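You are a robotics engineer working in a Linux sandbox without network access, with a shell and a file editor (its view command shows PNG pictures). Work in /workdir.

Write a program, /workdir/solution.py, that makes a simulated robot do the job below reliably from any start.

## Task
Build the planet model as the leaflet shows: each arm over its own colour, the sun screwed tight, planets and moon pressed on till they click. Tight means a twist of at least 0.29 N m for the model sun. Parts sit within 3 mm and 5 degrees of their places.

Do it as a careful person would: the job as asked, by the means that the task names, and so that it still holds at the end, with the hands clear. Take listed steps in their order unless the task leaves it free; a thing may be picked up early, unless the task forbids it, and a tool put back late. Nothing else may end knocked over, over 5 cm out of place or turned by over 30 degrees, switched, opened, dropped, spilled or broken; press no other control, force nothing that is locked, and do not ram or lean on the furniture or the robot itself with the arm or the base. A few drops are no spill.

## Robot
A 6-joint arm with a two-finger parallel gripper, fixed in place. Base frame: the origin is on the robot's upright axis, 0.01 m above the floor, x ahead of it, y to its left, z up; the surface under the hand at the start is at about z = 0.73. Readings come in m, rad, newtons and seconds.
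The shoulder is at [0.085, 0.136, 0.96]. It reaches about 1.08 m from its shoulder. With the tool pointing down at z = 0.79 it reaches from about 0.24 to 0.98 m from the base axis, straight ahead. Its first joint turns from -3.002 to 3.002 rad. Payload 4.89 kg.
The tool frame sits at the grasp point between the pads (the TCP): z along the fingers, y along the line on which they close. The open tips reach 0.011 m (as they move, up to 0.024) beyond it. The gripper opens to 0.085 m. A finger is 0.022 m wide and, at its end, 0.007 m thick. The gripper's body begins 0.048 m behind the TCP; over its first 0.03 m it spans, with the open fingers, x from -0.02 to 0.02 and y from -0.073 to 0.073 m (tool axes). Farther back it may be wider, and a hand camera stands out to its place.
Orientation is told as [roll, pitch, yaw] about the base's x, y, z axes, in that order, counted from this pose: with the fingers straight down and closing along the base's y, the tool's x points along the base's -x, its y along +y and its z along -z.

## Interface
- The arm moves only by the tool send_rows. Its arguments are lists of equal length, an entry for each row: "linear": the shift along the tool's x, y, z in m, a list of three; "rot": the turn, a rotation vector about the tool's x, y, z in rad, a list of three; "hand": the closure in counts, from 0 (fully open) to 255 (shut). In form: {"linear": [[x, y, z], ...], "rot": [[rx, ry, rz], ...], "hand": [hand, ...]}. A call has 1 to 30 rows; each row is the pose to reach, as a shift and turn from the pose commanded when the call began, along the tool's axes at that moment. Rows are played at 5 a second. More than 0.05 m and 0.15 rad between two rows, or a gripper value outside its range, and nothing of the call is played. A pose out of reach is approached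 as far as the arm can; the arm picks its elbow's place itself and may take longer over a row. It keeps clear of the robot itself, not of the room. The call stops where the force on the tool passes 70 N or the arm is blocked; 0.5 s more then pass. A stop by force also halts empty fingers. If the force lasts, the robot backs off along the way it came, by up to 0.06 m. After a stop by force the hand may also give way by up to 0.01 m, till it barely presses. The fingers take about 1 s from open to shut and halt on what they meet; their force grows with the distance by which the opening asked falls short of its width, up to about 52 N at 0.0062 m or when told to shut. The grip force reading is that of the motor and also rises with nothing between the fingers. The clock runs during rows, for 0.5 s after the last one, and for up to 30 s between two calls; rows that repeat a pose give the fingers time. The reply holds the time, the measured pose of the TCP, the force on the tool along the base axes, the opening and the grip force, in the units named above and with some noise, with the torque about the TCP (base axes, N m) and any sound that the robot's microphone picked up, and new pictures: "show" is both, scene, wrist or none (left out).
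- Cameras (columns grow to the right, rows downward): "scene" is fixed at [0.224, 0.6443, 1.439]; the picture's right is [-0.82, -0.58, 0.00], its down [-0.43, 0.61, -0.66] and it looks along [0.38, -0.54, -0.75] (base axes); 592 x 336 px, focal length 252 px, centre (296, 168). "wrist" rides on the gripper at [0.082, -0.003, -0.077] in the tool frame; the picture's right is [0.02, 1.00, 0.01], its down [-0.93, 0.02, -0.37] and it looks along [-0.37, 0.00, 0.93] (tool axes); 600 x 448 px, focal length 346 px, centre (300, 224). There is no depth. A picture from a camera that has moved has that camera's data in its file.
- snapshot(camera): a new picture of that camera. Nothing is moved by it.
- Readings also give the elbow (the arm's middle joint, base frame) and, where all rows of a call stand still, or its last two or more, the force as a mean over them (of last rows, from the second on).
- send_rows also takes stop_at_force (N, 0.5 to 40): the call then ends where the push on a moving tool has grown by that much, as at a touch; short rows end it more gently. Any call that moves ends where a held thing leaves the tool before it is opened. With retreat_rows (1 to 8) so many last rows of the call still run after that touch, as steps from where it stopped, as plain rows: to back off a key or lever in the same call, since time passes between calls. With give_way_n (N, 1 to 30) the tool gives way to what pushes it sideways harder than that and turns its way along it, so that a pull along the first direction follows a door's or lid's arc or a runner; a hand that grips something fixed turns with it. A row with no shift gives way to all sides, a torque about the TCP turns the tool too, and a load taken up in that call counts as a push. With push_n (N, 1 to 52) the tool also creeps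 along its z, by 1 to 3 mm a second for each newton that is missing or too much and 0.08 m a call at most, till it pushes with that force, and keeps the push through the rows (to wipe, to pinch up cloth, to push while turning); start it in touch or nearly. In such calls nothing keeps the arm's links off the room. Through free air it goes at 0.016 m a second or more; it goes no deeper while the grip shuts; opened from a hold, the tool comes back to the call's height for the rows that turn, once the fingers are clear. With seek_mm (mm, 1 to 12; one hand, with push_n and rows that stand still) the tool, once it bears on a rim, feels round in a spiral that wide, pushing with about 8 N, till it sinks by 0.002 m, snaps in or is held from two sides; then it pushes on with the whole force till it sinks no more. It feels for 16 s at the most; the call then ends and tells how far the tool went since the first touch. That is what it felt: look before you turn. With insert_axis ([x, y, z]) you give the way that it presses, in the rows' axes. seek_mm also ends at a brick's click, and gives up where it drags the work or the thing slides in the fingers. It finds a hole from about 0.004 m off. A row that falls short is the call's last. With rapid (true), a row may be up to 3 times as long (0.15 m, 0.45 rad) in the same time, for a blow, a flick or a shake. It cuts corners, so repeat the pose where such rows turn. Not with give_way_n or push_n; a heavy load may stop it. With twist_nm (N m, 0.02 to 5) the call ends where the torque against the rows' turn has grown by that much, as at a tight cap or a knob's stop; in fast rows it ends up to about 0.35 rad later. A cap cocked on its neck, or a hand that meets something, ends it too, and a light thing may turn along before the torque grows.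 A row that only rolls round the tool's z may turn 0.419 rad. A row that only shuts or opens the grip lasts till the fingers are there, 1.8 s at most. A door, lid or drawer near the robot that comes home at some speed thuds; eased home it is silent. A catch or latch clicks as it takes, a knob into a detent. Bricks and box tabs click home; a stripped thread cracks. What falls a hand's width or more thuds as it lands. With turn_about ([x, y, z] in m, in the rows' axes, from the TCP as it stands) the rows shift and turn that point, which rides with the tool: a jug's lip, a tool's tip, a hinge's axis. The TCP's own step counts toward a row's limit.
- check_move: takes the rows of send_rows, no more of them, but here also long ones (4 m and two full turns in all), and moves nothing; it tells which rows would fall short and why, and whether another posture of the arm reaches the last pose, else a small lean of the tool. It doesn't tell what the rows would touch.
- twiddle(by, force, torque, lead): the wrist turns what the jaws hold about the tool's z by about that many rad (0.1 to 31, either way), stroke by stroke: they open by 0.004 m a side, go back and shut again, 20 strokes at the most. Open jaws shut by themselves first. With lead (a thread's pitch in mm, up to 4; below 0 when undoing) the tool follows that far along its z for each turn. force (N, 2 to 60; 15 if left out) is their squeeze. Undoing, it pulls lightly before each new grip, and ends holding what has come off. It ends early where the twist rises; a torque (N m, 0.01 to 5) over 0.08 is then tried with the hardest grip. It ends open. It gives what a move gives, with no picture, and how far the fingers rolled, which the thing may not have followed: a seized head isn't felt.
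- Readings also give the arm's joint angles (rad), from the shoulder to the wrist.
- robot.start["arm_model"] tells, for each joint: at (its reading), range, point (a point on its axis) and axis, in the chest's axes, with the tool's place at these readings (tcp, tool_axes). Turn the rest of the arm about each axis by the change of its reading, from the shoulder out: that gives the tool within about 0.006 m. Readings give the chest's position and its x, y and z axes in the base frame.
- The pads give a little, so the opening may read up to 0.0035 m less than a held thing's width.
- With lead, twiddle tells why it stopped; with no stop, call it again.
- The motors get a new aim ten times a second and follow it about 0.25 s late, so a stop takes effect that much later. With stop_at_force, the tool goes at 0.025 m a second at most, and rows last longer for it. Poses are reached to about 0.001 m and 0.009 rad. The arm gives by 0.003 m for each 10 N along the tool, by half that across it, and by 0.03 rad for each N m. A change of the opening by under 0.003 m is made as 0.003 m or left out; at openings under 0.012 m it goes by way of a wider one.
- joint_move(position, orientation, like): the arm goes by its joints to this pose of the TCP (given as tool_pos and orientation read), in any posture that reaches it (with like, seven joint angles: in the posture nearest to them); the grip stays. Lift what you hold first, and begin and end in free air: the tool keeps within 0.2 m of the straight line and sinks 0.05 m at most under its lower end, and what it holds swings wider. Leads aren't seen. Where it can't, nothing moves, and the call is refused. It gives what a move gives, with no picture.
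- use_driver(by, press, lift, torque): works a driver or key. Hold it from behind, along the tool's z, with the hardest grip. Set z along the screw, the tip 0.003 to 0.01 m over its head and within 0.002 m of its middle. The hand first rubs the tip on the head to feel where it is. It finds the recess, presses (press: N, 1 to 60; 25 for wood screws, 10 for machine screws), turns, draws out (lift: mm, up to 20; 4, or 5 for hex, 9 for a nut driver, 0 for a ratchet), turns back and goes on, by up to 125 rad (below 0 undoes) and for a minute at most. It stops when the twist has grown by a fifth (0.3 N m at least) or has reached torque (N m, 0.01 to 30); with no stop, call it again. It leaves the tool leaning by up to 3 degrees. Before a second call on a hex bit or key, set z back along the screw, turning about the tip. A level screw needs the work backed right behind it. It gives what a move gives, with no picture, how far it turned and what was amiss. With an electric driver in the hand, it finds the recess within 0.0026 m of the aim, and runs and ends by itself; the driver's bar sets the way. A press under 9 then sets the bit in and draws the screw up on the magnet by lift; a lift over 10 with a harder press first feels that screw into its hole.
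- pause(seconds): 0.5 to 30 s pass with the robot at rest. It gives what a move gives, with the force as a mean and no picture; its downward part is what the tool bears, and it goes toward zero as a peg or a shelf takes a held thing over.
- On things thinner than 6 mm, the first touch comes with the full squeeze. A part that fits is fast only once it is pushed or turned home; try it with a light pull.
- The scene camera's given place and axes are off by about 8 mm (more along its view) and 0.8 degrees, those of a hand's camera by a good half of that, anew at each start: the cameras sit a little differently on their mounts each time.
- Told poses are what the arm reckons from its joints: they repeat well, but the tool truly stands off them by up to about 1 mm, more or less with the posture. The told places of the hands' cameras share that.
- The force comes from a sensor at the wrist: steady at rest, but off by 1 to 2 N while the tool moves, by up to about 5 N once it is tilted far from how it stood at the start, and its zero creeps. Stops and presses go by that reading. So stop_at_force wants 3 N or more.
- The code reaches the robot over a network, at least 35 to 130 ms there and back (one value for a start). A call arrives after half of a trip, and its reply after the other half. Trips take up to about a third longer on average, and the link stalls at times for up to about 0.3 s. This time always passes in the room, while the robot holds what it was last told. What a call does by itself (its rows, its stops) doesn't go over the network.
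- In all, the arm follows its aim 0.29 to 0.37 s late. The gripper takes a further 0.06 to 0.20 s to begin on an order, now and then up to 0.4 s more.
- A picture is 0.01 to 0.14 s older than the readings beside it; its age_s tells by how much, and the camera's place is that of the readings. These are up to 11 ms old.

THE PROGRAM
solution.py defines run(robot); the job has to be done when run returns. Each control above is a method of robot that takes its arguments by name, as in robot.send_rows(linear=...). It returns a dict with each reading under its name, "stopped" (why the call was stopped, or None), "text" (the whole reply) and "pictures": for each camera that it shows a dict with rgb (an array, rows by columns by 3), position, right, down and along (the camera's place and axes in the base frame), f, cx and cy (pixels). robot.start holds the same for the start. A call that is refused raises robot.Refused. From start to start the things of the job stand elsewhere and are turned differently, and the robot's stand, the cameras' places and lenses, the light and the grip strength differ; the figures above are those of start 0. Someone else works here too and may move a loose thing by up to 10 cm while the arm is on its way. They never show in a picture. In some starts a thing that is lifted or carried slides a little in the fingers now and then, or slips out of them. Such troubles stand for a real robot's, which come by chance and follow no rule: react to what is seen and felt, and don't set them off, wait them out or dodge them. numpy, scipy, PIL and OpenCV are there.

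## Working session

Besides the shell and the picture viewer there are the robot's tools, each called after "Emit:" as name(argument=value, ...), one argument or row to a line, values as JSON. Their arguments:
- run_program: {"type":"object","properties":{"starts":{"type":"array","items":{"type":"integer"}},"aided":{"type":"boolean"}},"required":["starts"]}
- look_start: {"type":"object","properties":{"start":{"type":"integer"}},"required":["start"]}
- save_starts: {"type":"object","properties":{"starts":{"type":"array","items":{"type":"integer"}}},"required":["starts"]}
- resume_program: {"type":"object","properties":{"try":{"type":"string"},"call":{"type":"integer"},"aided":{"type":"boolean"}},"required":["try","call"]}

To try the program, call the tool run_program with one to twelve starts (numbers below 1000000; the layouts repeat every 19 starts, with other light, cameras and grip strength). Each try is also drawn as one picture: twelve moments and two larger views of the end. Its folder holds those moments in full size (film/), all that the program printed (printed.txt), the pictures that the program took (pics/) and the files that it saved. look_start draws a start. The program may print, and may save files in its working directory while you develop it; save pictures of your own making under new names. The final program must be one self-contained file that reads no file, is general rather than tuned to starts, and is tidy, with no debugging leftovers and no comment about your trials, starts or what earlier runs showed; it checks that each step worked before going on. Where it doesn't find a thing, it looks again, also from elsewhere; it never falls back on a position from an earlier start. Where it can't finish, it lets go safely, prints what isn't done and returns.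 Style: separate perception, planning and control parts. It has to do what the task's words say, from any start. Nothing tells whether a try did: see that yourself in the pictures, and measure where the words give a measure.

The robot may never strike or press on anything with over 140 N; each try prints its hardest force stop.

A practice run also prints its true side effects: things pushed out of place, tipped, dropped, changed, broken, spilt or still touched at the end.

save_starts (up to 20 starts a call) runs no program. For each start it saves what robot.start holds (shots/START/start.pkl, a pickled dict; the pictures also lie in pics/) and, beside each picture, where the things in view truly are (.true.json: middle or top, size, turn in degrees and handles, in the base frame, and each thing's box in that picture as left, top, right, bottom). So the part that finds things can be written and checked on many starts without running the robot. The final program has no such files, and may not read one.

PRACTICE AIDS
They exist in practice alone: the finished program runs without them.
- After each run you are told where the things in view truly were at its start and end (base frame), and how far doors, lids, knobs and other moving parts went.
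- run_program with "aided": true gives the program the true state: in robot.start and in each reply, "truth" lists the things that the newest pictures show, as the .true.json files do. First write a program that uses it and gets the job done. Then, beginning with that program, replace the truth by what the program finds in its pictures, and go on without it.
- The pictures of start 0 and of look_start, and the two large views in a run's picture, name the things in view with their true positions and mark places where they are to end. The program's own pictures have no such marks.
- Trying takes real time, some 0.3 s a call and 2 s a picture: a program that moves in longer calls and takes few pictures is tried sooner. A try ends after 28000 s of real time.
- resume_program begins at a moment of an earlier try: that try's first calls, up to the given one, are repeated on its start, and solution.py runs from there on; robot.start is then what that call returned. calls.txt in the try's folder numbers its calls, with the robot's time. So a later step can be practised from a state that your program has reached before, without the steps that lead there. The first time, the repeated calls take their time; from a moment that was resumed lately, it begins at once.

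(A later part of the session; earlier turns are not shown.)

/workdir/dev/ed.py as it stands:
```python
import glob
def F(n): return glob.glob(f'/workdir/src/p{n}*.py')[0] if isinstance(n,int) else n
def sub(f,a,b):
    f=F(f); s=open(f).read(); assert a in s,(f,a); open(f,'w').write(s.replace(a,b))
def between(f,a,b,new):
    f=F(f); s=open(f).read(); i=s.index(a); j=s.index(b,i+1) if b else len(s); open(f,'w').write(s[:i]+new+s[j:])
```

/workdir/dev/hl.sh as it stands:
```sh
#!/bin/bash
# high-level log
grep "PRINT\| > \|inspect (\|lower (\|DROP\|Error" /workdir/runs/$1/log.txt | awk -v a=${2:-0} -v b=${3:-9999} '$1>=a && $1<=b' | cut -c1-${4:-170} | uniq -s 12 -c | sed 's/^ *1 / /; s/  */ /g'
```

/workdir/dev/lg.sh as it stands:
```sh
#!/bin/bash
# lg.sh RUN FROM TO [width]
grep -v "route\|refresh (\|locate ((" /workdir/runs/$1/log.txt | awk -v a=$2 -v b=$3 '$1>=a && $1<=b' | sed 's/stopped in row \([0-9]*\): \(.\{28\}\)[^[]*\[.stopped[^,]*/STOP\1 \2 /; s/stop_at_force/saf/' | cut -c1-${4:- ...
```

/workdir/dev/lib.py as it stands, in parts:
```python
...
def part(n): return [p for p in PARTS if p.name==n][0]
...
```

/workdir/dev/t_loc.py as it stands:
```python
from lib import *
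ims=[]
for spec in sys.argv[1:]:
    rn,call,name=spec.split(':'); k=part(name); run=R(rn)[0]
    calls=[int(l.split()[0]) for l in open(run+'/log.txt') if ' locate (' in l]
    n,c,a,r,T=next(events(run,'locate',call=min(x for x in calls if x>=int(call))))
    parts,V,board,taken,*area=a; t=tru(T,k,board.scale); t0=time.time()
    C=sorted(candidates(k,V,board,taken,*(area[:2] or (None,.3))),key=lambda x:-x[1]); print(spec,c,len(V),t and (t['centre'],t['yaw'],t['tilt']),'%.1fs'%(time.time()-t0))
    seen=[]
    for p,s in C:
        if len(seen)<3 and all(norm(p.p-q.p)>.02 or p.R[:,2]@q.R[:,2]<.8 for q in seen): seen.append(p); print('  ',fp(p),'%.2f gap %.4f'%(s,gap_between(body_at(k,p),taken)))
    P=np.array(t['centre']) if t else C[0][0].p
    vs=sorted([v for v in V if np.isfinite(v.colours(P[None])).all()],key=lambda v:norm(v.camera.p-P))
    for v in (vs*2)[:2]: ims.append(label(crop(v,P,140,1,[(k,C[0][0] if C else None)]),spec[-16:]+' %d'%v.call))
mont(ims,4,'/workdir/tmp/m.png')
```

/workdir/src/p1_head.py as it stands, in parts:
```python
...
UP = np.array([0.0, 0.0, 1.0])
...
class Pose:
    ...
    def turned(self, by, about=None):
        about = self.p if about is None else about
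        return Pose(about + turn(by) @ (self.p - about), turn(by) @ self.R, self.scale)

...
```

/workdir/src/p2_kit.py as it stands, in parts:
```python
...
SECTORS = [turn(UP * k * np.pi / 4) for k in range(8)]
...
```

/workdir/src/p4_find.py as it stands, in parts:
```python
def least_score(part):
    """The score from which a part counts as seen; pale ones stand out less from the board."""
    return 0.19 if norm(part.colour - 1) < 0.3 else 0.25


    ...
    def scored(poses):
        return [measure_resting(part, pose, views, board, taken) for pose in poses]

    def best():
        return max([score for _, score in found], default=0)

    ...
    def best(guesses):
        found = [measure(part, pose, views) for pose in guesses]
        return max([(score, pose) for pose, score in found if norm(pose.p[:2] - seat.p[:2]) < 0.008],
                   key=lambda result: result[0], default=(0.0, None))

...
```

```bash
cd /workdir && awk '$1>=205 && $1<=404' runs/032_start54/log.txt | grep " locate (" | cut -c1-420; cd dev; python t_loc.py 032_start54:206:"green arm" 032_start54:300:"green arm"; sed -n 1,290p ../src/p4_find.py
```

```text
 255  512.9 locate ((green arm yellow arm grey arm sleeve sun Jupiter Saturn Uranus Neptune moon Mercury Venus Earth Mars) (v207 v209 v211 v213 v215 v217 v219 v221 v223 v225 v227 v229 v231 v233 v235 v237 v239 v241 v243 v247 v251 v255) <691.6 127.9 748.9 y-92.9 t0.0> [696] None 0.3 ((Mars <704.7 -253.1 758.6 y0.0 t0.0>) (sun <543.1 -282.6 770.4 y0.0 t0.0>) (Neptune <828.5 -180.1 762.3 y0.0 t0.0>) (Venus <594.6 -233.6 
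 327  653.0 locate ((green arm yellow arm grey arm sleeve sun Jupiter Saturn Uranus Neptune moon Mercury Venus Earth Mars) (v259 v261 v263 v265 v267 v269 v271 v275 v277 v279 v283 v287 v289 v293 v295 v297 v299 v301 v303 v305 v307 v309 v311 v313 v315 v319 v323 v327) <691.6 127.9 748.9 y-92.9 t0.0> [696] None 0.3 ((Mars <704.6 -253.0 758.9 y0.0 t0.0>) (sun <543.4 -281.5 773.0 y0.0 t0.0>) (Neptune <828.5 -180.0 762.5 y0.
 392  785.1 locate ((green arm yellow arm grey arm sleeve sun Jupiter Saturn Uranus Neptune moon Mercury Venus Earth Mars) (v344 v346 v348 v350 v352 v354 v356 v358 v360 v362 v364 v366 v368 v370 v372 v374 v376 v378 v380 v384 v388 v392) <691.6 127.9 748.9 y-92.9 t0.0> [696] None 0.3 ((Mars <704.5 -253.0 758.7 y0.0 t0.0>) (sun <543.4 -281.5 773.0 y0.0 t0.0>) (Neptune <828.6 -180.5 762.7 y0.0 t0.0>) (Venus <594.5 -233.7 
 403  833.5 locate ((green arm grey arm) (v394 v396 v398 v403) <691.6 127.9 748.9 y-92.9 t0.0> [790] [0.6306 0.0735 0.7637] 0.15 ((grey arm <669.0 9.9 748.8 y161.1 t1.2>) (green arm <633.5 72.9 752.3 y-70.3 t14.6>)) () (green arm red arm teal arm orange arm brown arm blue arm)) -> {green arm:<633.5 72.9 752.5 y-70.4 t14.7>} 7.0s 
def least_score(part):
    """The score from which a part counts as seen; pale ones stand out less from the board."""
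    return 0.19 if norm(part.colour - 1) < 0.3 else 0.25


def board_white(view, board):
    """The colour of the lit board in this view, or None if too little of it shows."""
    colours = view.colours(board(level_grid(np.zeros(3), BOARD_HALF - 0.01, 0.01))).reshape(-1, 3)
    colours = colours[np.isfinite(colours[:, 0])]
    if len(colours) < 40:
        return None
    return np.median(colours[colours.min(1) >= np.percentile(colours.min(1), 60)], 0)


def mean_colour(colours):
    return np.nansum(colours, 0) / max(np.isfinite(colours[:, 0]).sum(), 1)


def colour_misfit(colours, expected):
    """How unlike the expected colour these white-balanced colours are; 1 is an ordinary deviation."""
    def parts(c):
        total = c.sum(-1) + 0.1
        return (c @ np.array([[1, 0.5], [-1, 0.5], [0, -1]])) / total[..., None], np.log(total)

    (tint, light), (own_tint, own_light) = parts(colours), parts(expected)
    return np.hypot(norm(tint - own_tint) / (0.03 + 0.2 * norm(own_tint)),
                    (light - own_light) / (0.3 + norm(own_tint)))


def colour_match(colours, expected):
    return np.nan_to_num(1 / (1 + (colour_misfit(colours, expected) / 2) ** 2))


def roundness(image, radius):
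    """For each pixel, how well the edges round it form a circle of this radius."""
    offsets = level_grid(np.zeros(3), radius + 2, 1)
    ring = np.exp(-(norm(offsets) - radius) ** 2)
    kernels = heading(2 * bearing(offsets)) * (ring / ring.sum())[..., None]
    field = edge_field(image)
    return sum(cv2.filter2D(field[..., k], -1, kernels[..., k]) for k in range(2))


def likely_spots(part, view, board, centre, reach):
    """The places within reach of the centre where this view shows something of the part's size and colour."""
    middle = np.array([*centre[:2], board.p[2] + (part.foot + part.face) * board.scale])
    grid = level_grid(middle, reach, part.radius * board.scale / 6)
    if type(part) is Ball:  # seen at a slant, a ball covers a longer patch of the grid
        ray = unit(middle - view.camera.p)
        away = heading(bearing(ray))
        grid += ((grid - middle) @ away)[..., None] * away * (1 / abs(ray[2]) - 1)
    image = view.colours(grid) / view.white
    distance = norm(level_grid(np.zeros(3), 6, 1))
    patch = (distance < 4.5) if type(part) is Ball else (distance > 3.7) & (distance < 5.5)
    colours = cv2.filter2D(np.nan_to_num(image), -1, patch / patch.sum()).clip(0)
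    score = (roundness(image, 6) * colour_match(colours, part.colour)).astype("f4")
    nearby = (abs(board.local(grid)[..., :2]) < BOARD_HALF + 0.2).all(-1)
    rows, columns = np.nonzero((score == cv2.dilate(score, np.ones((9, 9)))) & (score > 0.15) & nearby)
    return [(score[r, c], grid[r, c], view) for r, c in zip(rows, columns)]


def ground(board, points, margin=0.0):
    """The height of the board, widened by the margin, or of the table under these points."""
    beside = (abs(board.local(points)[..., :2]) > BOARD_HALF + margin).any(-1)
    return board.p[2] - beside * BOARD_THICKNESS * board.scale


def first_poses(part, spot, view, board):
    """The ways in which the part could lie if the view shows it at this spot."""
    ray = (spot - view.camera.p) / (spot - view.camera.p)[2]
    for lift in (0, -BOARD_THICKNESS, BOARD_THICKNESS):
        pose = Pose(spot + ray * lift - UP * part.face * board.scale, scale=board.scale)
        if not isinstance(part, Sleeve):
            yield pose
        elif lift <= 0:
            yield pose.turned(UP * best_turn(part, pose, view))
    for height, tilt in RING_RESTS if isinstance(part, RingedBall) else []:
        middle = spot + ray * (ground(board, spot) + height - spot[2])
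        for sector in SECTORS:
            guess = Pose(middle, turn(tilt * sector[0]), board.scale)
            yield fit(part.outline, guess, [view], slack(0.01, 0, 0.02, 0.02), (12, 8, 5))[0]


def colour_blobs(part, views, board, taken, centre, reach):
    """The points in space, outside the spheres taken, at which the views agree best on a lump of the part's colour."""
    cell = part.radius / 2.5
    area = (board.p, BOARD_HALF + 0.16) if centre is None else (np.append(centre[:2], board.p[2]), reach)
    grid = level_grid(*area, cell, board.yaw)
    heights = np.arange(-0.004, 0.09, 1.5 * cell)
    votes, voters = np.zeros((2, len(heights), *grid.shape[:2]))
    for view in views:
        match = colour_match(view.image / view.white, part.colour).astype("f4")
        size = view.f * part.radius * view.camera.R[2, 2] / (board.p[2] - view.camera.p[2])
        lumps = cv2.GaussianBlur(match, (0, 0), 0.55 * size) - cv2.GaussianBlur(match, (0, 0), 1.3 * size)
        lumps[np.isnan(view.image[..., 0])] = np.nan
        near = norm(grid[..., :2] - view.camera.p[:2]) < 0.35
        for k, height in enumerate(heights):
            vote = sample(lumps, view.project(grid + UP * height))
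            votes[k] += np.nan_to_num(vote) * near
            voters[k] += np.isfinite(vote) * near
    votes /= voters + 1
    peaks = np.argwhere((votes == maximum_filter(votes, 7)) & (votes > 0.03))
    points = (grid[row, column] + UP * heights[k] for k, row, column in sorted(peaks, key=lambda i: -votes[tuple(i)]))
    return islice((point for point in points if gap_between(beads(point, 0), taken) > MM), 6)


def tumbled_poses(part, middle, views, scale):
    """Poses near this point, in any attitude, in which the part's body covers its colour in all the views."""
    def cover(places, axes, blur):
        points = places[:, None] + np.swapaxes(axes @ body.T, 1, 2)
        seen = np.array([sample(cv2.GaussianBlur(match, (0, 0), blur * view.f / norm(view.camera.p - middle))
                                + 0 * view.image[..., 0], view.project(points)) for view, match in zip(views, matches)])
        agreed = np.exp((np.nansum(np.log(seen + 0.02), 0) - 1) / (np.isfinite(seen).sum(0) + 0.3))
        return agreed @ part.body[:, 3] * (abs(axes[:, 2, 0]) < 0.7)

    matches = [(colour_match(view.image / view.white, part.colour) ** 2).astype("f4") for view in views]
    body = scale * (part.body[:, :3] - UP * part.face / 2)
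    levers = np.sqrt((norm(body)[:, None] ** 2 - body ** 2).mean(0))
    random = np.random.default_rng(0)
    places, axes = np.tile(middle, (6000, 1)), Rotation.from_quat(random.normal(size=(6000, 4))).as_matrix()
    kept = np.argsort(-cover(places, axes, 0.006))[:60]
    for blur in np.geomspace(0.005, 0.001, 14):
        steps = random.normal(size=(len(kept), 40, 6)) * np.linspace(0, 0.6 * blur, 40)[:, None]
        turns = Rotation.from_rotvec(steps[..., 3:].reshape(-1, 3) / levers).as_matrix()
        places, axes = (places[kept, None] + steps[..., :3]).reshape(-1, 3), axes[kept].repeat(40, 0) @ turns
        scores = cover(places, axes, blur).reshape(-1, 40)
        kept = (40 * np.arange(len(scores)) + scores.argmax(1))[np.argsort(-scores.max(1))[:int(0.86 * len(scores))]]
    poses = [Pose(places[k], axes[k] @ turn([flip, 0, 0]), scale) @ Pose(-UP * part.face / 2)
             for k in kept for flip in (0, np.pi)]
    return [pose for pose in poses if part is not SLEEVE or pose.tilt <= np.pi / 2]


def poses_at_blob(part, middle, views, scale):
    """The ways in which a part that has fallen could lie with its hub or ball about at this point."""
    views = sorted((view for view in views if np.isfinite(view.colours(middle[None])).all()),
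                   key=lambda view: norm(view.camera.p - middle))[:5]
    if not views:
        return []
    if type(part) is Ball:
        return [fit(part.outline, Pose(middle, scale=scale), views, slack(0.004, 0.005), (9, 6))[0]]
    poses = tumbled_poses(part, middle, views, scale)
    turns = np.radians([0, 22, 45, 67] if part is SLEEVE else [0])
    return [pose.turned(angle * pose.R[:, 2]) for pose in poses for angle in turns]


def limb_support(arm, pose, view):
    return view.support(arm.limb_outline(pose.local(view.camera.p)), pose).sum()


def bar_contrast(arm, hub, view):
    """For each degree round the hub at this point, how plainly a bar of the hub's colour runs that way."""
    ways = circle(np.zeros(3), 1, 360)[:, None, None, :3]
    across = np.array([[-1.8], [-0.4], [0.4], [1.8]]) * BAR_HALF * unit(np.cross(ways, view.camera.p - hub))
    own = mean_colour(view.colours(circle(hub + UP * 4 * MM, 0.75 * arm.radius, 20)[:, :3]))
    colours = view.colours(hub + arm.spine[1::2, :1, None] * ways + across)
    return colour_match(colours / view.white, own / view.white).mean(1) @ [-1, 1, 1, -1]


def best_turn(part, pose, view):
    """The heading in which the view shows an arm's bar, or the sides of the sleeve's hole."""
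    if isinstance(part, Arm):
        rough = np.radians(bar_contrast(part, pose(UP * 0.8 * BAR_HEIGHT), view).argmax())
        return max(rough + np.linspace(-0.012, 0.012, 13) / part.pins[0, 0],
                   key=lambda angle: limb_support(part, pose.turned(UP * angle), view))
    angles = np.radians(np.arange(0, 90, 3))
    corners = heading(angles[:, None] + np.pi / 4 * np.arange(1, 8, 2)) * 1.15 * HOLE_HALF + UP * part.height
    return angles[np.argmin(np.nansum(view.colours(pose(corners)), (1, 2)))]


def views_of(part, pose, views, most=4):
    """The nearest views that show most of the part or, of an arm, its hub and some of its bar."""
    def shown(view):
        features = part.features(pose.local(view.camera.p))
        return all(view.shows(outline, pose).mean() > share for (outline, _), share in zip(features, (0.75, 0.1)))

    return list(islice(filter(shown, sorted(views, key=lambda view: norm(view.camera.p - pose.p))), most))


def likeness(part, pose, views, features=None):
    """How well the views' edges and colours agree with all features of the part at this pose, from 0 to 1."""
    def score(view, outline, patch):
        shown = view.shows(outline, pose)
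        edges = view.support(outline, pose).sum() / max(shown.sum(), 5)
        colour = colour_match(mean_colour(view.colours(pose(patch))) / view.white, part.colour)
        return max(edges, 0) * colour * shown.mean(), shown.mean()

    pose = Pose(pose.p, scale=pose.scale) if type(part) is Ball else pose
    scores, weights = np.sum([[score(view, *feature) for feature in (features or part.features)(pose.local(view.camera.p))]
                              for view in views], 0).T
    return np.prod((scores + 0.01) / (weights + 0.05)) ** (1 / len(scores))


def measure(part, pose, views):
    """Refines the pose of a part that lies about. Returns it with a score from 0 to 1."""
    views = views_of(part, pose, views)
    if not views:
        return pose, 0.0
    if type(part) is Ball:
        widest = max(0.3 * part.radius * views[0].f / norm(views[0].camera.p - pose.p), 4)
        pose, agreement = fit(part.outline, pose, views, slack(0.004, 0.003), np.geomspace(widest, 1.5, 5))
    else:
        for _ in range(2):
            pose, agreement = fit(part.outline, pose, views, slack(0.004, 0.003, 0.1, 0.1))
    return pose, np.sqrt(agreement) * likeness(part, pose, views) * (0.8 if len(views) == 1 else 1)


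def measure_resting(part, pose, views, board, taken):
    """Like measure, with a lower score for a pose that rests neither on the ground nor on the spheres taken."""
    pose, score = measure(part, pose, views)
    body = placed(part.body, pose)
    hover = np.min(body[:, 2] - body[:, 3] - ground(board, body[:, :3]) + 0.04 * norm(part.body[:, :2]))
    gap = gap_between(body, taken)
    afloat = max(-0.002 - hover, 0) if hover < 0.012 else min(hover - 0.012, max(gap - 0.008, 0.001))
    return pose, score / (1 + (afloat / 0.004) ** 2)


def candidates(part, views, board, taken, centre, reach):
    """Scored poses for the part, from around the centre or else from below each view."""
    def scored(poses):
        return [measure_resting(part, pose, views, board, taken) for pose in poses]

    def best():
        return max([score for _, score in found], default=0)

    spots = [spot for view in views for shape in ([part, part.globe] if isinstance(part, RingedBall) else [part])
             for spot in likely_spots(shape, view, board, view.camera.p if centre is None else centre, reach)]
    tried, found = [], []
    for strength, spot, view in sorted(spots, key=lambda s: -s[0]):
        if len(tried) == 10 or strength < 0.6 * best():
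            break
        if sum(norm(spot - other) < part.radius for other in tried) < 3 and gap_between(beads(spot, 0), taken) > 0:
            tried.append(spot)
            found += scored(first_poses(part, spot, view, board))
    if views and best() < 2 * least_score(part):
        for middle in colour_blobs(part, views, board, taken, centre, reach):
            found += scored(poses_at_blob(part, middle, views, board.scale)) if best() < 2 * least_score(part) else []
    return found


def turned_over(arm, pose):
    """The pose of an arm that lies in the same place with its other side up."""
    return pose @ Pose(UP * arm.height, turn([0, 0.5 * arm.height / arm.pins[0, 0], 0]) @ turn([np.pi, 0, 0]))


def locate(parts, views, board, taken, centre=None, reach=0.3, guesses=(), skipped=(), upset=()):
    """Finds the parts, each in a place of its own, outside the spheres that are taken and not at the points skipped."""
    scored = [(part, *measure_resting(part, pose, views, board, taken)) for part, pose in guesses]
    plain = [part for part, _, score in scored if score > 2 * least_score(part)]
    scored += [(part, *result) for part in parts if part not in plain
               for result in candidates(part, views, board, taken, centre, reach)]
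    scored += [(part, *measure_resting(part, turned_over(part, pose), views, board, taken))
               for part, pose, score in scored if part in upset and isinstance(part, Arm) and score > 0.15]
    found = {}
    for part, pose, score in sorted(scored, key=lambda s: -s[2]):
        body = placed(part.body, pose)
        if (score > least_score(part) and part not in found and gap_between(body, taken) > -0.005
                and all(norm((pose(UP * part.face) - point)[:2]) > 0.005 for point in skipped)):
            found[part] = pose
            taken = np.vstack([taken, body])
    return found


def best_match(parts, pose, views):
    """Which of these parts close views show at this pose, by looks and by size; the first if it is a near thing."""
    def score(part):
        sized, _ = fit(part.outline, pose, views, slack(0.003, 0.003, size=0.1))
        return measure(part, pose, views)[1] / (1 + ((sized.scale / pose.scale - 1) / 0.06) ** 2)

    return max(parts, key=lambda part: score(part) * (1.15 if part is parts[0] else 1))


def neck_ways(ball):
    """The directions in which a resting ball's neck can point; the first is straight down."""
    step = min(0.087, MM / ball.foot)
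    return np.vstack([-UP] + [circle(-UP * np.cos(tilt), np.sin(tilt), int(2 * np.pi * np.sin(tilt) / step) + 1)[:, :3]
                              for tilt in np.arange(ball.fallen_tilt, 3.1, step)])


def band_evidence(ball, pose, view, ways):
    """Log odds for each way the neck could point, from how well a banded planet's stripes run round it."""
    disc = level_grid(UP, 1.2, 0.1).reshape(-1, 3)
    points = ball.radius * unit(disc) @ turn(swing(UP, unit(view.camera.p - pose.p))).T
    pixels = view.project(pose.p + points)
    slopes = np.stack([view.project(pose.p + points + np.cross(1e-3 * e, points)) - pixels for e in np.eye(3)], 1)
    along = heading(2 * bearing(ways @ slopes))[..., :2]
    return -25 * (np.nan_to_num(sample(view.field, pixels))[:, None] * along).sum(-1).mean(0)


def neck_evidence(ball, pose, view, ways):
    """Log odds for each way the neck could point: its rim shows, its hole is dark, it breaks the ball's outline."""
    def seen(points):Traceback (most recent call last):
  File "/workdir/dev/t_loc.py", line 8, in <module>
    C=sorted(candidates(k,V,board,taken,*(area[:2] or (None,.3))),key=lambda x:-x[1]); print(spec,c,len(V),t and (t['centre'],t['yaw'],t['tilt']),'%.1fs'%(time.time()-t0))
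             ~~~~~~~~~~^^^^^^^^^^^^^^^^^^^^^^^^^^^^^^^^^^^^^^^^^^
  File "/workdir/src/p4_find.py", line 232, in candidates
    found += scored(first_poses(part, spot, view, board))
             ~~~~~~^^^^^^^^^^^^^^^^^^^^^^^^^^^^^^^^^^^^^^
  File "/workdir/src/p4_find.py", line 219, in scored
    return [measure_resting(part, pose, views, board, taken) for pose in poses]
            ~~~~~~~~~~~~~~~^^^^^^^^^^^^^^^^^^^^^^^^^^^^^^^^^
  File "/workdir/src/p4_find.py", line 208, in measure_resting
    pose, score = measure(part, pose, views)
                  ~~~~~~~^^^^^^^^^^^^^^^^^^^
  File "/workdir/src/p4_find.py", line 203, in measure
    return pose, np.sqrt(agreement) * likeness(part, pose, views) * (0.8 if len(views) == 1 else 1)
                                      ~~~~~~~~^^^^^^^^^^^^^^^^^^^
TypeError: likeness() takes 2 positional arguments but 3 were given
```

View /workdir/tmp/m.png

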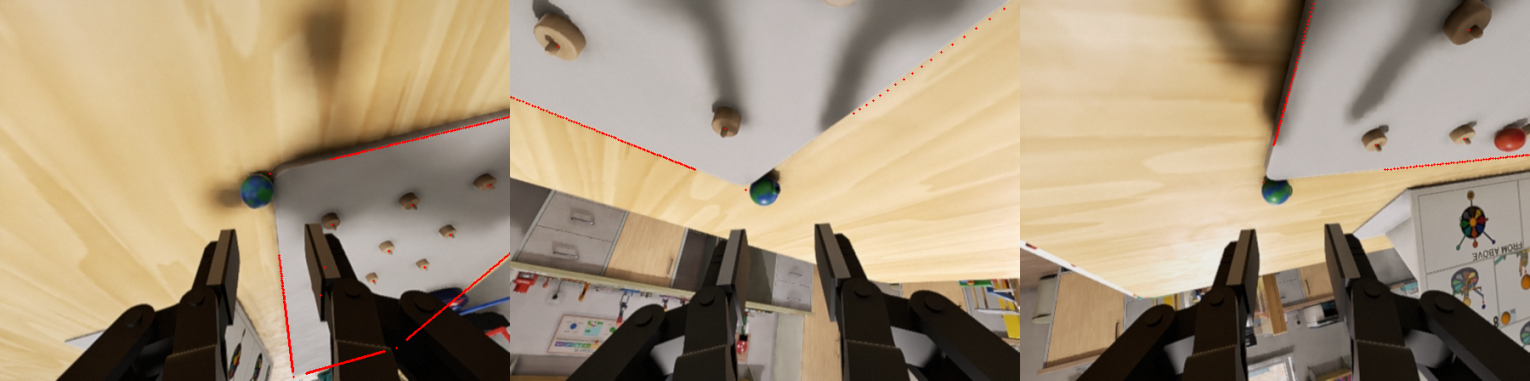

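```bash
cd /workdir && sed -i 's/likeness/overlap/' src/p5_plan.py && grep -n "overlap" src/* && cat src/p*.py | grep -oE "^(def|class) \w+" | sort | uniq -d; cd dev; python t_loc.py 032_start54:206:"green arm" 032_start54:300:"green arm" 032_start54:390:"green arm"
```

```text
src/p5_plan.py:93:def overlap(a, b):
src/p5_plan.py:402:            return taking + placing + sum(overlap(tool, other) for other in self.blocked)
032_start54:206:green arm 255 22 ([0.631, 0.036, 0.768], -70.0, 15) 8.4s
   <631.9 74.3 752.2 y-69.1 t7.7> 0.16 gap 0.0156
   <664.2 3.8 762.7 y111.1 t91.0> 0.06 gap 0.0193
   <566.9 192.6 831.9 y0.3 t104.9> 0.05 gap -0.0038
032_start54:300:green arm 327 28 ([0.631, 0.036, 0.768], -70.0, 15) 7.1s
   <632.4 73.9 750.4 y-70.6 t7.7> 0.21 gap 0.0153
   <630.5 112.3 836.2 y78.5 t138.9> 0.09 gap -0.0078
   <627.5 106.4 825.8 y82.9 t40.3> 0.05 gap -0.0058
032_start54:390:green arm 392 22 ([0.631, 0.036, 0.768], -70.0, 15) 7.7s
   <633.5 72.9 752.3 y-70.3 t14.6> 0.39 gap 0.0155
   <632.7 71.9 761.0 y-70.7 t165.0> 0.10 gap 0.0160
   <664.3 3.3 761.3 y110.4 t90.1> 0.06 gap 0.0187
```

View /workdir/tmp/m.png

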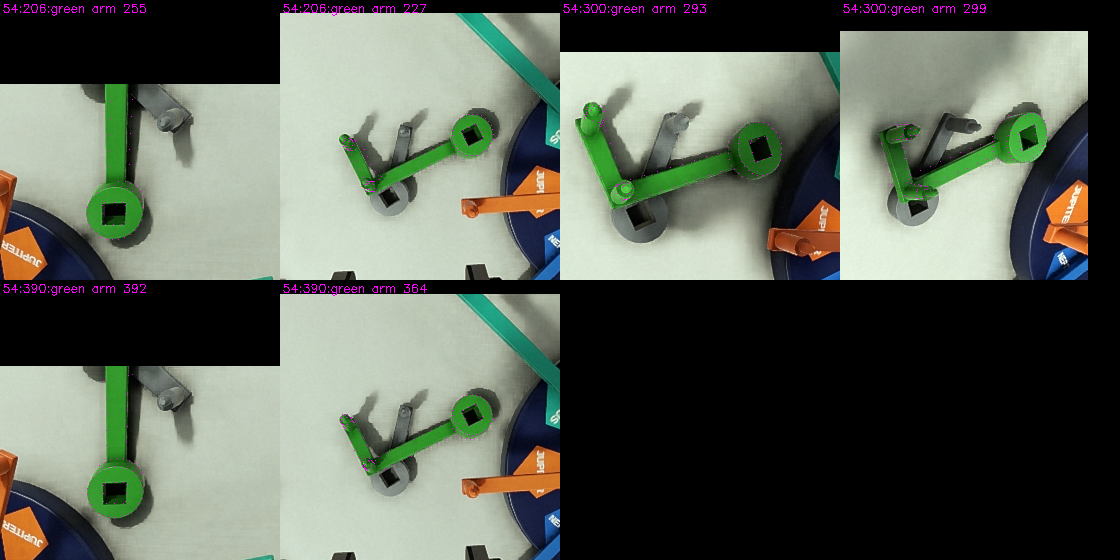

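```bash
cd /workdir && cat > /tmp/e.py <<'E'
import sys; sys.path.insert(0,'/workdir/dev')
from ed import *
sub(4,'''if best() < 2 * least_score(part) else []
    return found
''','''if best() < 2 * least_score(part) else []
    if isinstance(part, Sleeve) and 0.08 < best() < 2 * least_score(part):
        pose = max(found, key=lambda result: result[1])[0]
        found += scored(pose.turned(0.17 * pose.R @ sector[0], pose(UP * part.face)) for sector in SECTORS)
    return found
''')
E
python /tmp/e.py; cd dev; python t_loc.py 032_start54:206:"green arm" 032_start54:300:"green arm" 032_start54:390:"green arm"; cd ..; dev/lg.sh 032_start52 480 634 | grep -v "  \. " | cut -c1-260 | tail -42
```

```text
032_start54:206:green arm 255 22 ([0.631, 0.036, 0.768], -70.0, 15) 8.6s
   <633.5 72.8 752.4 y-70.4 t14.9> 0.39 gap 0.0158
   <664.2 3.8 762.7 y111.1 t91.0> 0.06 gap 0.0193
   <566.9 192.6 831.9 y0.3 t104.9> 0.05 gap -0.0038
032_start54:300:green arm 327 28 ([0.631, 0.036, 0.768], -70.0, 15) 7.4s
   <633.6 72.9 752.4 y-70.3 t14.6> 0.46 gap 0.0158
   <630.5 112.3 836.2 y78.5 t138.9> 0.09 gap -0.0078
   <627.5 106.4 825.8 y82.9 t40.3> 0.05 gap -0.0058
032_start54:390:green arm 392 22 ([0.631, 0.036, 0.768], -70.0, 15) 8.2s
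   <633.5 72.9 752.3 y-70.3 t14.6> 0.39 gap 0.0155
   <632.7 71.9 761.0 y-70.7 t165.0> 0.10 gap 0.0160
   <664.3 3.3 761.3 y110.4 t90.1> 0.06 gap 0.0187
 556 1210.8 confirm (Saturn <248.1 -625.7 770.8 y-3.0 t0.2> v556) -> <247.9 -625.7 770.8 y-3.0 t0.2>  TRUE@556 [0.248, -0.626, 0.766] y58.0 t0 z[0.75, 0.782]
 559 1216.4 measure_held (Saturn <247.8 -626.1 770.8 y-3.0 t0.2> <247.7 -626.0 782.7 y-23.0 t179.8> v559 False) -> <247.3 -626.2 770.8 y-3.0 t0.1>  TRUE@559 [0.248, -0.626, 0.766] y57.0 t0 z[0.75, 0.7
 565 1224.8 measure_held (Saturn <408.2 -281.0 883.4 y-0.8 t0.1> <408.6 -280.8 895.3 y-20.8 t179.7> v565 True) -> <408.3 -280.8 883.0 y-0.8 t0.1>  TRUE@565 [0.409, -0.281, 0.879] y59.0 t0 z[0.862, 0.8
 565 1224.8 track_stand (<444.1 -419.9 750.4 y14.6 t0.0> v565) -> <444.0 -419.7 750.4 y14.7 t0.0>  TRUE@565 [0.444, -0.419, 0.825] y-165.0 t0 z[0.75, 0.9]
 565 1224.8 measure_pin (brown arm 0 <444.0 -419.7 799.0 y104.7 t0.0> v565) -> None  TRUE@565 [0.427, -0.354, 0.813] y105.0 t0 z[0.799, 0.827]
 567 1228.7 lower ( <407.7 -280.7 841.3 y-0.4 t0.0> 0.0093 4 0.001) -> 0.003838  end<407.7 -280.8 845.1 y-0.8 t0.1>
 572 1236.8 track_stand (<444.0 -419.7 750.4 y14.7 t0.0> v572) -> <444.0 -419.9 750.4 y14.6 t0.0>  TRUE@572 [0.444, -0.42, 0.825] y-165.0 t0 z[0.75, 0.9]
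 572 1236.8 shows_mounted (Saturn <407.7 -280.9 841.3 y104.6 t0.0> 0 v572) -> True  TRUE@572 [0.408, -0.28, 0.836] y59.0 t0 z[0.82, 0.852]
 572 1236.8 > install ( Uranus)
 579 1255.1 identify ( Uranus (v575 v577 v579)) -> True  0.61
 579 1255.1 orient_ball (Uranus <223.8 -879.5 754.7 y0.0 t0.0> (v575 v577 v579) <564.0 -464.0 750.4 y-141.2 t0.0> True) -> (<223.8 -879.5 754.7 y0.0 t0.0> [ 0.7489 -0.0704 -0.6589])  TRUE@579 [0.224, 
 582 1265.2 orient_ball (Uranus <223.8 -879.5 754.7 y0.0 t0.0> (v575 v577 v579 v582) <564.0 -464.0 750.4 y-141.2 t0.0> True) -> (<223.8 -879.5 754.7 y0.0 t0.0> [ 0.739  -0.1403 -0.6589])  TRUE@582 [0.
 584 1268.1 orient_ball (Uranus <223.7 -879.5 754.8 y0.0 t0.0> (v575 v577 v579 v582 v584) <564.0 -464.0 750.4 y-141.2 t0.0> True) -> (<223.7 -879.5 754.8 y0.0 t0.0> [ 0.7489 -0.0704 -0.6589])  TRUE@58
 586 1271.0 orient_ball (Uranus <223.8 -879.5 754.8 y0.0 t0.0> (v575 v577 v579 v582 v584 v586) <564.0 -464.0 750.4 y-141.2 t0.0> True) -> (<223.8 -879.5 754.8 y0.0 t0.0> [ 0.739  -0.1403 -0.6589])  TR
 588 1274.8 orient_ball (Uranus <223.8 -879.5 754.8 y0.0 t0.0> (v575 v577 v579 v582 v584 v586 v588) <564.0 -464.0 750.4 y-141.2 t0.0> True) -> (<223.8 -879.5 754.8 y0.0 t0.0> [ 0.7489 -0.0704 -0.6589]
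 588 1274.8 inspect ( Uranus) -> <223.8 -879.5 754.8 y0.0 t0.0> 1.4s TRUE@588 [0.224, -0.879, 0.754] y28.0 t47 z[0.733, 0.775]
 588 1274.8 grasp ( Uranus T24 -3.471) -> (<0.0 0.0 17.2 y-20.0 t180.0> 0.02585 0.03785 [0. 0. 1.])  
 588 1274.8 > pick ( Uranus (<0.0 0.0 17.2 y-20.0 t180.0> 0.02585 0.03785 [0. 0. 1.]))
 591 1279.4 confirm (Uranus <223.8 -879.5 754.8 y0.0 t0.0> v591) -> <223.8 -879.4 754.8 y0.0 t0.0>  TRUE@591 [0.224, -0.879, 0.754] y28.0 t47 z[0.733, 0.775]
 594 1285.1 measure_held (Uranus <223.8 -879.4 754.8 y-0.0 t0.0> <224.6 -879.7 771.7 y-20.3 t179.7> v594 False) -> <223.9 -879.9 754.8 y-0.0 t0.0>  TRUE@594 [0.224, -0.88, 0.754] y28.0 t48 z[0.733, 0.
 598 1291.2 measure_held (Uranus <360.5 -563.3 865.4 y-0.5 t0.1> <361.2 -563.1 882.3 y-20.8 t179.8> v598 True) -> <360.4 -563.5 864.9 y-0.5 t0.1>  TRUE@598 [0.361, -0.563, 0.864] y28.0 t48 z[0.843, 0.
 598 1291.2 track_stand (<444.0 -419.9 750.4 y14.6 t0.0> v598) -> <444.4 -420.0 750.4 y14.6 t0.0>  TRUE@598 [0.444, -0.42, 0.825] y-165.0 t0 z[0.75, 0.9]
 598 1291.2 measure_pin (teal arm 0 <444.4 -420.0 787.3 y-120.4 t0.0> v598) -> [ 0.3609 -0.5623  0.8087]  TRUE@598 [0.405, -0.486, 0.801] y-120.0 t0 z[0.787, 0.815]
 600 1294.4 lower ( <360.9 -562.3 822.8 y-0.4 t0.0> 0.0093 4 0.001) -> 0.005192  end<360.6 -562.2 828.0 y-0.5 t0.1>
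 602 1297.4 lower ( <361.8 -562.3 822.8 y-0.4 t0.0> 0.0093 4 0.001) -> 0.005092  end<362.0 -562.1 827.9 y-0.5 t0.1>
 604 1300.2 lower ( <361.4 -561.5 822.8 y-0.4 t0.0> 0.0093 4 0.001) -> 0.005192  end<361.1 -561.4 828.0 y-0.5 t0.1>
 606 1303.3 lower ( <360.5 -561.5 822.8 y-0.4 t0.0> 0.0093 4 0.001) -> 0.005292  end<360.4 -562.1 828.1 y-0.5 t0.1>
 608 1306.1 lower ( <360.0 -562.3 822.8 y-0.4 t0.0> 0.0093 4 0.001) -> 0.005392  end<360.3 -561.7 828.2 y-0.5 t0.1>
 610 1309.3 lower ( <360.5 -563.1 822.8 y-0.4 t0.0> 0.0093 4 0.001) -> 0.005292  end<360.5 -563.5 828.1 y-0.5 t0.1>
 612 1312.5 lower ( <361.4 -563.1 822.8 y-0.4 t0.0> 0.0093 4 0.001) -> 0.005093  end<361.6 -562.7 827.9 y-0.5 t0.1>
 614 1315.4 lower ( <362.7 -562.3 822.8 y-0.4 t0.0> 0.0093 4 0.001) -> 0.005392  end<363.1 -562.6 828.2 y-0.5 t0.1>
 616 1318.6 lower ( <362.4 -561.2 822.8 y-0.4 t0.0> 0.0093 4 0.001) -> 0.005192  end<361.5 -561.0 828.0 y-0.5 t0.1>
 618 1321.8 lower ( <361.5 -560.6 822.8 y-0.4 t0.0> 0.0093 4 0.001) -> 0.005092  end<361.4 -560.8 827.9 y-0.5 t0.1>
 620 1324.9 lower ( <360.4 -560.6 822.8 y-0.4 t0.0> 0.0093 4 0.001) -> 0.005292  end<360.6 -560.3 828.1 y-0.5 t0.1>
 622 1328.1 lower ( <359.5 -561.2 822.8 y-0.4 t0.0> 0.0093 4 0.001) -> 0.005192  end<359.5 -561.3 828.0 y-0.5 t0.1>
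 624 1331.3 lower ( <359.1 -562.3 822.8 y-0.4 t0.0> 0.0093 4 0.001) -> 0.005092  end<359.5 -562.6 827.9 y-0.5 t0.1>
 626 1334.2 lower ( <359.5 -563.3 822.8 y-0.4 t0.0> 0.0093 4 0.001) -> 0.005392  end<358.7 -563.3 828.2 y-0.5 t0.1>
 628 1337.3 lower ( <360.4 -564.0 822.8 y-0.4 t0.0> 0.0093 4 0.001) -> 0.005292  end<360.9 -563.9 828.1 y-0.5 t0.1>
 630 1340.2 lower ( <361.5 -564.0 822.8 y-0.4 t0.0> 0.0093 4 0.001) -> 0.004892  end<361.1 -563.9 827.7 y-0.5 t0.1>
 632 1343.4 lower ( <362.4 -563.3 822.8 y-0.4 t0.0> 0.0093 4 0.001) -> 0.005092  end<362.9 -563.8 827.9 y-0.5 t0.1>
 633 1344.9 PRINT Uranus: its hole doesn't find the pin
 633 1344.9 > set_down ( T61)
```

```bash
cd /workdir && sed -n 290,480p src/p4_find.py; cat dev/t_ori2.py; dev/hl.sh 032_start52 630 760 200
```

```text
def neck_evidence(ball, pose, view, ways):
    """Log odds for each way the neck could point: its rim shows, its hole is dark, it breaks the ball's outline."""
    def seen(points):
        return np.log(view.colours(pose(points)) + 0.03)

    def edge(points, tangents):
        return view.support(np.concatenate([points, tangents], -1), pose)

    pose, _ = fit(ball.outline, Pose(pose.p, scale=pose.scale), [view], slack(MM, MM), (2, 1.5))
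    eye = pose.local(view.camera.p)
    towards, horizon = unit(eye), norm(ball.outline(eye)[0, :3])
    end, side = ball.foot * ways[:, None], unit(np.cross(ways, towards) + 1e-9)
    facing = (ways * unit(eye - ball.foot * ways)).sum(1)
    count = 16 * round(ball.neck_radius / (5 * MM))
    spokes = circle(np.zeros(3), 1, 2 * count)[1::2, :2] @ np.stack([side, np.cross(ways, side)], 1)
    rim, along = end + ball.neck_radius * spokes, np.cross(ways[:, None], spokes)
    flat = eye + (rim - eye) / (1 - rim @ eye / (eye @ eye))[..., None]
    across, outward, beyond = np.cross(along, towards), unit(flat), (norm(flat) - horizon) / MM
    shown = (((facing[:, None] > 0) | (spokes @ towards > 0)) & ((beyond > 0) | (rim @ eye > ball.radius ** 2))
             ) * np.clip(abs(beyond) - 0.4, 0, 1) * norm(across)
    contrast = norm(seen(rim + 0.5 * MM * unit(across)) - seen(rim - 0.5 * MM * unit(across)))
    unbroken = (beyond > 0) * edge(horizon * outward, np.cross(towards, outward))
    hole, lip = (seen(end + share * ball.hole_radius * spokes).mean(-1) for share in (0.52, 1.7))
    darkness = np.nan_to_num(np.sort(lip, 1)[:, :count * 5 // 8].mean(1) - hole.mean(1), nan=0.15).clip(0)
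    return ((shown * (1.25 * np.tanh(np.nan_to_num(contrast) / 0.3) * edge(rim, along) - 0.55 * unbroken - 0.4)).sum(1)
            + np.clip((facing - 0.1) / 0.4, 0, 1) * (4.3 * np.tanh(darkness / 0.5) - 2.2))


def orient_ball(ball, pose, views, board, likely_upright):
    """Turns a ball's pose to the way its neck points. In doubt, also returns the side from which to look again."""
    ways = neck_ways(ball)
    scores = sum(neck_evidence(ball, pose, view, ways) for view in views) + 2.2 * (ways[:, 2] == ways[1, 2])
    scores += sum(band_evidence(ball, pose, view, ways) for view in views if ball.banded)
    higher = ((pose.p[2] - ground(board, pose.p)) / pose.scale - (ball.foot + ball.radius) / 2) / MM + 0.5
    scores[0] += 7 * np.clip(higher * max(ball.foot - ball.radius, 0) / MM, -1, 1) * (abs(higher) < 3)
    scores[0] += 0.5 * ball.neck_radius / MM + (3.5 if likely_upright else -1)
    best = scores.argmax()
    nearby = ways @ ways[best] > 0.92
    rival = np.where(nearby, -np.inf, scores).argmax()
    way = unit(np.exp(scores - scores[best])[nearby] @ ways[nearby]) if best else -UP
    return Pose(pose.p, turn(swing(-UP, way)), pose.scale), ways[best or rival] if scores[best] < scores[rival] + 5 else None


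def orient_ring(planet, pose, views):
    """Turns a ringed planet's pose over if its neck shows above the ring."""
    upright, inverted = sorted((pose, pose.turned(np.pi * pose.R[:, 0])), key=lambda other: other.tilt)
    globe = inverted @ Pose(planet.body[0, :3])
    odds = sum(neck_evidence(planet.globe, globe, view, -inverted.R.T[2:]) for view in views)
    return inverted if odds[0] > -2 * len(views) else upright


def paper(view, points):
    """1 where the view shows something white or grey at these points, -1 where it shows something else."""
    ratio = np.log((view.colours(points) + 0.01) / (view.white + 0.01))
    tint = norm(ratio - ratio.mean(-1, keepdims=True))
    return np.clip(np.minimum((0.11 - tint) / 0.05, (ratio.mean(-1) + 0.9) / 0.3), -1, 1)


def find_leaflet(views, board):
    """The pose of the leaflet that leans beyond the board, or None."""
    edge = polygon(LEAFLET_CORNERS, 9)
    edge = edge[edge[:, 2] < 0.2]
    inward = 0.008 * np.cross(unit(np.cross([1, 0, 0], LEAFLET_CORNERS[2] - LEAFLET_CORNERS[1])), edge[:, 3:])
    feet = board(level_grid(np.array([0, BOARD_HALF[1] + 0.1, -BOARD_THICKNESS]), (0.3, 0.11), 0.008)).reshape(-1, 1, 3)
    best = 0.25 * len(edge), None
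    for yaw in np.radians(np.arange(-20, 21, 2.5)):
        axes = board.R @ turn(UP * yaw)
        steps = np.array([paper(view, feet + (edge[:, :3] + inward) @ axes.T)
                          - paper(view, feet + (edge[:, :3] - inward) @ axes.T) for view in views])
        scores = (np.nansum(steps, 0) / (np.isfinite(steps).sum(0) + 1)).sum(-1)
        if scores.max() > best[0]:
            best = scores.max(), Pose(feet[scores.argmax(), 0], axes, board.scale)
    return best[1]


def refine_board(board, views):
    """Fits the board to its edges, slid and turned so that its ends and its pegs lie where they are seen."""
    def fitted(pose):
        return fit(lambda eye: edges, pose, views, slack(0.02, 0, 0, 0.03), (16, 12, 8, 4, 2))[0]

    edges = polygon(BOARD_CORNERS, 40)
    marks = np.vstack([edges[edges[:, 3] == 0]] + [circle(peg, PEG_RADIUS, 12) for peg in PEGS])
    slides = np.outer(np.arange(-250, 251) * MM, np.eye(6)[0])
    board, best = fitted(board), (-np.inf, None)
    for pose in (board, board.turned(UP * np.pi)):
        scores = sum(view.support(marks + slides[:, None], pose).sum(1) for view in views)
        if scores.max() > best[0]:
            best = scores.max(), pose @ Pose(slides[scores.argmax(), :3])
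    return fitted(best[1])


def field_votes(views, stand):
    """How well each of the stand's fields (columns) matches each arm's colour (rows)."""
    patch = np.array([[32, 0], [50, 9], [50, -9], [65, 13], [65, -13]]) @ np.eye(2, 3) * MM + UP * STAND_TOP
    colours = np.array([view.colours(stand([patch @ sector.T for sector in SECTORS])) / view.white for view in views])
    return np.array([colour_match(colours, arm.colour).sum((0, 2)) for arm in ARMS])


def read_sectors(views, stand):
    """For each arm, the number of the stand's field that has its colour."""
    return dict(zip(ARMS, linear_sum_assignment(field_votes(views, stand), maximize=True)[1]))


def recover_stand(stand, sectors, view):
    """The pose of a stand that has been moved or turned; None if the view doesn't show it."""
    sighting = sight_stand(view, stand)
    if sighting is None:
        return None
    choices = [Pose(sighting.p, turn(UP * sighting.yaw) @ sector, stand.scale) for sector in SECTORS]
    order = [sectors[arm] for arm in ARMS]
    return track_stand(max(choices, key=lambda pose: np.trace(field_votes([view], pose)[:, order])), view)


def track_stand(stand, view):
    """The stand's pose, measured again from near where it was; None if it isn't there."""
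    pose, agreement = fit(lambda eye: KITE_EDGES, stand, [view], slack(0.003, 0, 0, 0.03), (5, 3, 2, 1.5))
    return pose if agreement > 0.45 else None


def confirm(part, pose, view):
    """A loose part's pose, corrected by this last view before the grip; None if it is no longer there."""
    found, _ = fit(part.outline, pose, [view], slack(MM, 0, 0, 0.01 * isinstance(part, Sleeve)))
    return found if likeness(part, found, [view]) > 0.7 * least_score(part) else None


def measure_held(part, pose, tool, view, carried):
    """The pose of the part between the fingers. If it was carried, it may have slid down the pads or swung."""
    across = tool.R[:, 1]
    ahead = unit(np.cross(across, UP))
    pads = Pose(pose.p, np.column_stack([ahead, across, np.cross(ahead, across)]))
    view = copy(view)
    view.camera = pads.inverse() @ view.camera
    shifts, turns = ([0.3, 0.3, 5], [0.005, 0.1, 0.05]) if carried else ([1.5, 1, 0], [0.02, 0.01, 0.03])
    spread = np.array([*np.multiply(shifts, MM), *np.multiply(turns, type(part) is not Ball), 0.03])
    held = pads.inverse() @ pose
    best, least = fit(part.outline, held, [view], spread, (5, 3, 2, 1.5))
    least += 0.07
    outline, swings = part.outline(held.local(view.camera.p)), product(*(spread[4:6, None] * np.linspace(-4, 4, 21)))
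    slipped = [held.shifted(-UP * sunk).turned([0, *swung]) for swung in set(swings) for sunk in np.arange(5) * 1.5 * MM]
    for guess in nlargest(8 * carried, slipped, key=lambda other: view.support(outline, other).sum()):
        other, agreement = fit(part.outline, guess, [view], spread, (5, 3, 2, 1.5))
        if agreement > least:
            best, least = other, agreement
    return pads @ Pose(best.p, best.R, pose.scale)


def measure_limb(arm, seat, view, drop=0.0):
    """An arm's pose on the post, where it may hang askew up to drop above its seat."""
    tries = [seat @ Pose(UP * z, turn([0, sag, yaw])) for z in np.arange(0, drop + MM, 0.002)
             for yaw in (-0.025, 0, 0.025) for sag in ((0, 0.03, 0.06) if drop else [0])]
    pose = max(tries, key=lambda other: limb_support(arm, other, view))
    return fit(arm.limb_outline, pose, [view], slack(0.3 * MM, 0.1 * drop, 0.3 * drop, 0.03), (5, 3, 2, 1.5))[0]


def measure_pin(arm, pin, seat, view):
    """The top of the riser under one of an arm's pins; None if it doesn't show."""
    def outline(eye):
        return pin_outline(arm.pins[pin], eye)

    pose, agreement = fit(outline, measure_limb(arm, seat, view), [view], slack(0.7 * MM), (2.5, 1.5, 1.5))
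    riser = np.split(arm.risers, len(arm.pins))[pin]
    score = agreement * likeness(arm, pose, [view], lambda eye: [(outline(eye), riser)])
    return pose(riser[-1]) if score > 0.08 else None


def shows_mounted(part, seat, drop, view):
    """Whether the view shows the part at its seat or, for an arm, up to drop above it."""
    if isinstance(part, Arm):
        pose = measure_limb(part, seat, view, drop)
        shown = likeness(part, pose, [view], part.limb_features) > least_score(part)
        return shown and abs(wrap(pose.yaw - seat.yaw)) < 0.08
    pose, _ = fit(part.outline, seat, [view], slack(0.003), (10, 6, 3, 1.5))
    return likeness(part, pose, [view]) > 0.7 * least_score(part) and norm(pose.p - seat.p) < 0.008


def locate_on_peg(part, seat, peg, views):
    """The pose of a part that hangs, perhaps askew, on a peg of this length above its seat; or None."""
    def best(guesses):
        found = [measure(part, pose, views) for pose in guesses]
        return max([(score, pose) for pose, score in found if norm(pose.p[:2] - seat.p[:2]) < 0.008],
                   key=lambda result: result[0], default=(0.0, None))

    level = [Pose(seat.p + UP * z, scale=seat.scale) for z in np.arange(0, peg, 0.004)]
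    if isinstance(part, Sleeve):
        level = [pose.turned(UP * best_turn(part, pose, view)) for pose in level for view in views[:2]]
    askew = [pose for depth in (0.008, 0.018)
             for pose in poses_at_blob(part, seat.p + UP * max(peg - depth, 0), views, seat.scale)]
    score, pose = best(level + askew)
    return pose if score > 1.3 * least_score(part) else None
from lib import *
import collections
N=collections.Counter(); out=[]
for run,c,k,P,V,b,t in balls():
    if sys.argv[1:] and k.name not in sys.argv[1:]: continue
    P=fit(k.outline,P,V,slack(.003,.003))[0]
    Q,d=orient_ball(k,P,V,b,True); N[k.name,t['tilt']>10]+=1
    if d is not None or abs(np.degrees(Q.tilt)-t['tilt'])>6: print(run,c,k.name,len(V),'%.0f'%np.degrees(Q.tilt),t['tilt'],'doubt' if d is not None else '',end='; ')
print(N)
 630 1340.2 lower ( <361.5 -564.0 822.8 y-0.4 t0.0> 0.0093 4 0.001) -> 0.004892 end<361.1 -563.9 827.7 y-0.5 t0.1>
 632 1343.4 lower ( <362.4 -563.3 822.8 y-0.4 t0.0> 0.0093 4 0.001) -> 0.005092 end<362.9 -563.8 827.9 y-0.5 t0.1>
 633 1344.9 PRINT Uranus: its hole doesn't find the pin
 633 1344.9 > set_down ( T61)
 638 1352.2 lower ( <311.7 -589.8 764.4 y0.0 t0.0> 0.006 3 0.0015) -> -0.00101 end<311.6 -589.5 763.4 y-0.1 t0.2>
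 642 1358.4 > install ( Uranus)
 652 1386.4 inspect ( Uranus) -> <311.3 -589.8 762.9 y1.8 t49.4> TRUE@652 [0.312, -0.59, 0.762] y26.0 t49 z[0.741, 0.783]
 652 1386.4 > rehouse ( Uranus)
 652 1386.4 > pick ( Uranus (<-0.0 0.0 17.2 y-1.3 t154.6> 0.02585 0.03785 [0. 0. 1.]))
 659 1399.8 > set_down ( T60)
 663 1406.5 lower ( <257.5 -618.0 764.4 y-0.0 t0.0> 0.006 3 0.0015) -> 0.0005132 end<257.8 -618.3 764.9 y-0.2 t0.2>
 671 1424.3 inspect ( Uranus) -> <257.5 -617.2 764.2 y0.0 t0.0> TRUE@671 [0.258, -0.617, 0.764] y14.0 t0 z[0.75, 0.777]
 671 1424.3 > pick ( Uranus (<0.0 0.0 17.2 y-130.0 t180.0> 0.02585 0.03785 [0. 0. 1.]))
 683 1444.2 lower ( <360.8 -562.3 822.8 y-0.3 t0.0> 0.0093 4 0.001) -> 0.0003504 end<361.1 -562.0 823.1 y-0.5 t0.1>
 687 1450.0 > install ( Neptune)
 696 1473.4 inspect ( Neptune) -> <395.4 -752.4 764.3 y0.0 t0.0> TRUE@696 [0.396, -0.752, 0.763] y-137.0 t0 z[0.75, 0.776]
 696 1473.4 > pick ( Neptune (<0.0 0.0 17.3 y-160.0 t180.0> 0.02435 0.03635 [0. 0. 1.]))
 709 1495.2 lower ( <602.2 -515.4 811.0 y-0.3 t0.0> 0.0093 4 0.001) -> -0.0002942 end<602.1 -515.7 810.8 y-0.5 t0.2>
 713 1500.4 > install ( moon)
 720 1518.2 inspect ( moon) -> <535.3 -632.1 758.3 y0.0 t0.0> TRUE@716 [0.535, -0.632, 0.758] y-94.0 t0 z[0.75, 0.766]
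 720 1518.2 > pick ( moon (<0.0 0.0 17.5 y-30.0 t180.0> 0.01537 0.02737 [0. 0. 1.]))
 734 1540.3 lower ( <356.7 -408.5 863.3 y-0.4 t0.0> 0.0093 4 0.001) -> 0.000419 end<357.3 -408.5 863.7 y-0.5 t0.1>
 738 1545.7 > install ( Mercury)
 744 1562.1 inspect ( Mercury) -> <385.2 -682.2 759.7 y0.0 t0.0> TRUE@720 [0.386, -0.682, 0.759] y-11.0 t0 z[0.75, 0.768]
 744 1562.1 > pick ( Mercury (<5.5 0.0 17.6 y-140.0 t180.0> 0.01717 0.02917 [0. 0. 1.]))
 759 1592.8 lower ( <402.5 -394.9 888.0 y134.5 t0.0> 0.0093 4 0.001) -> 0.0004004 end<402.7 -394.9 888.4 y134.4 t0.1>
```

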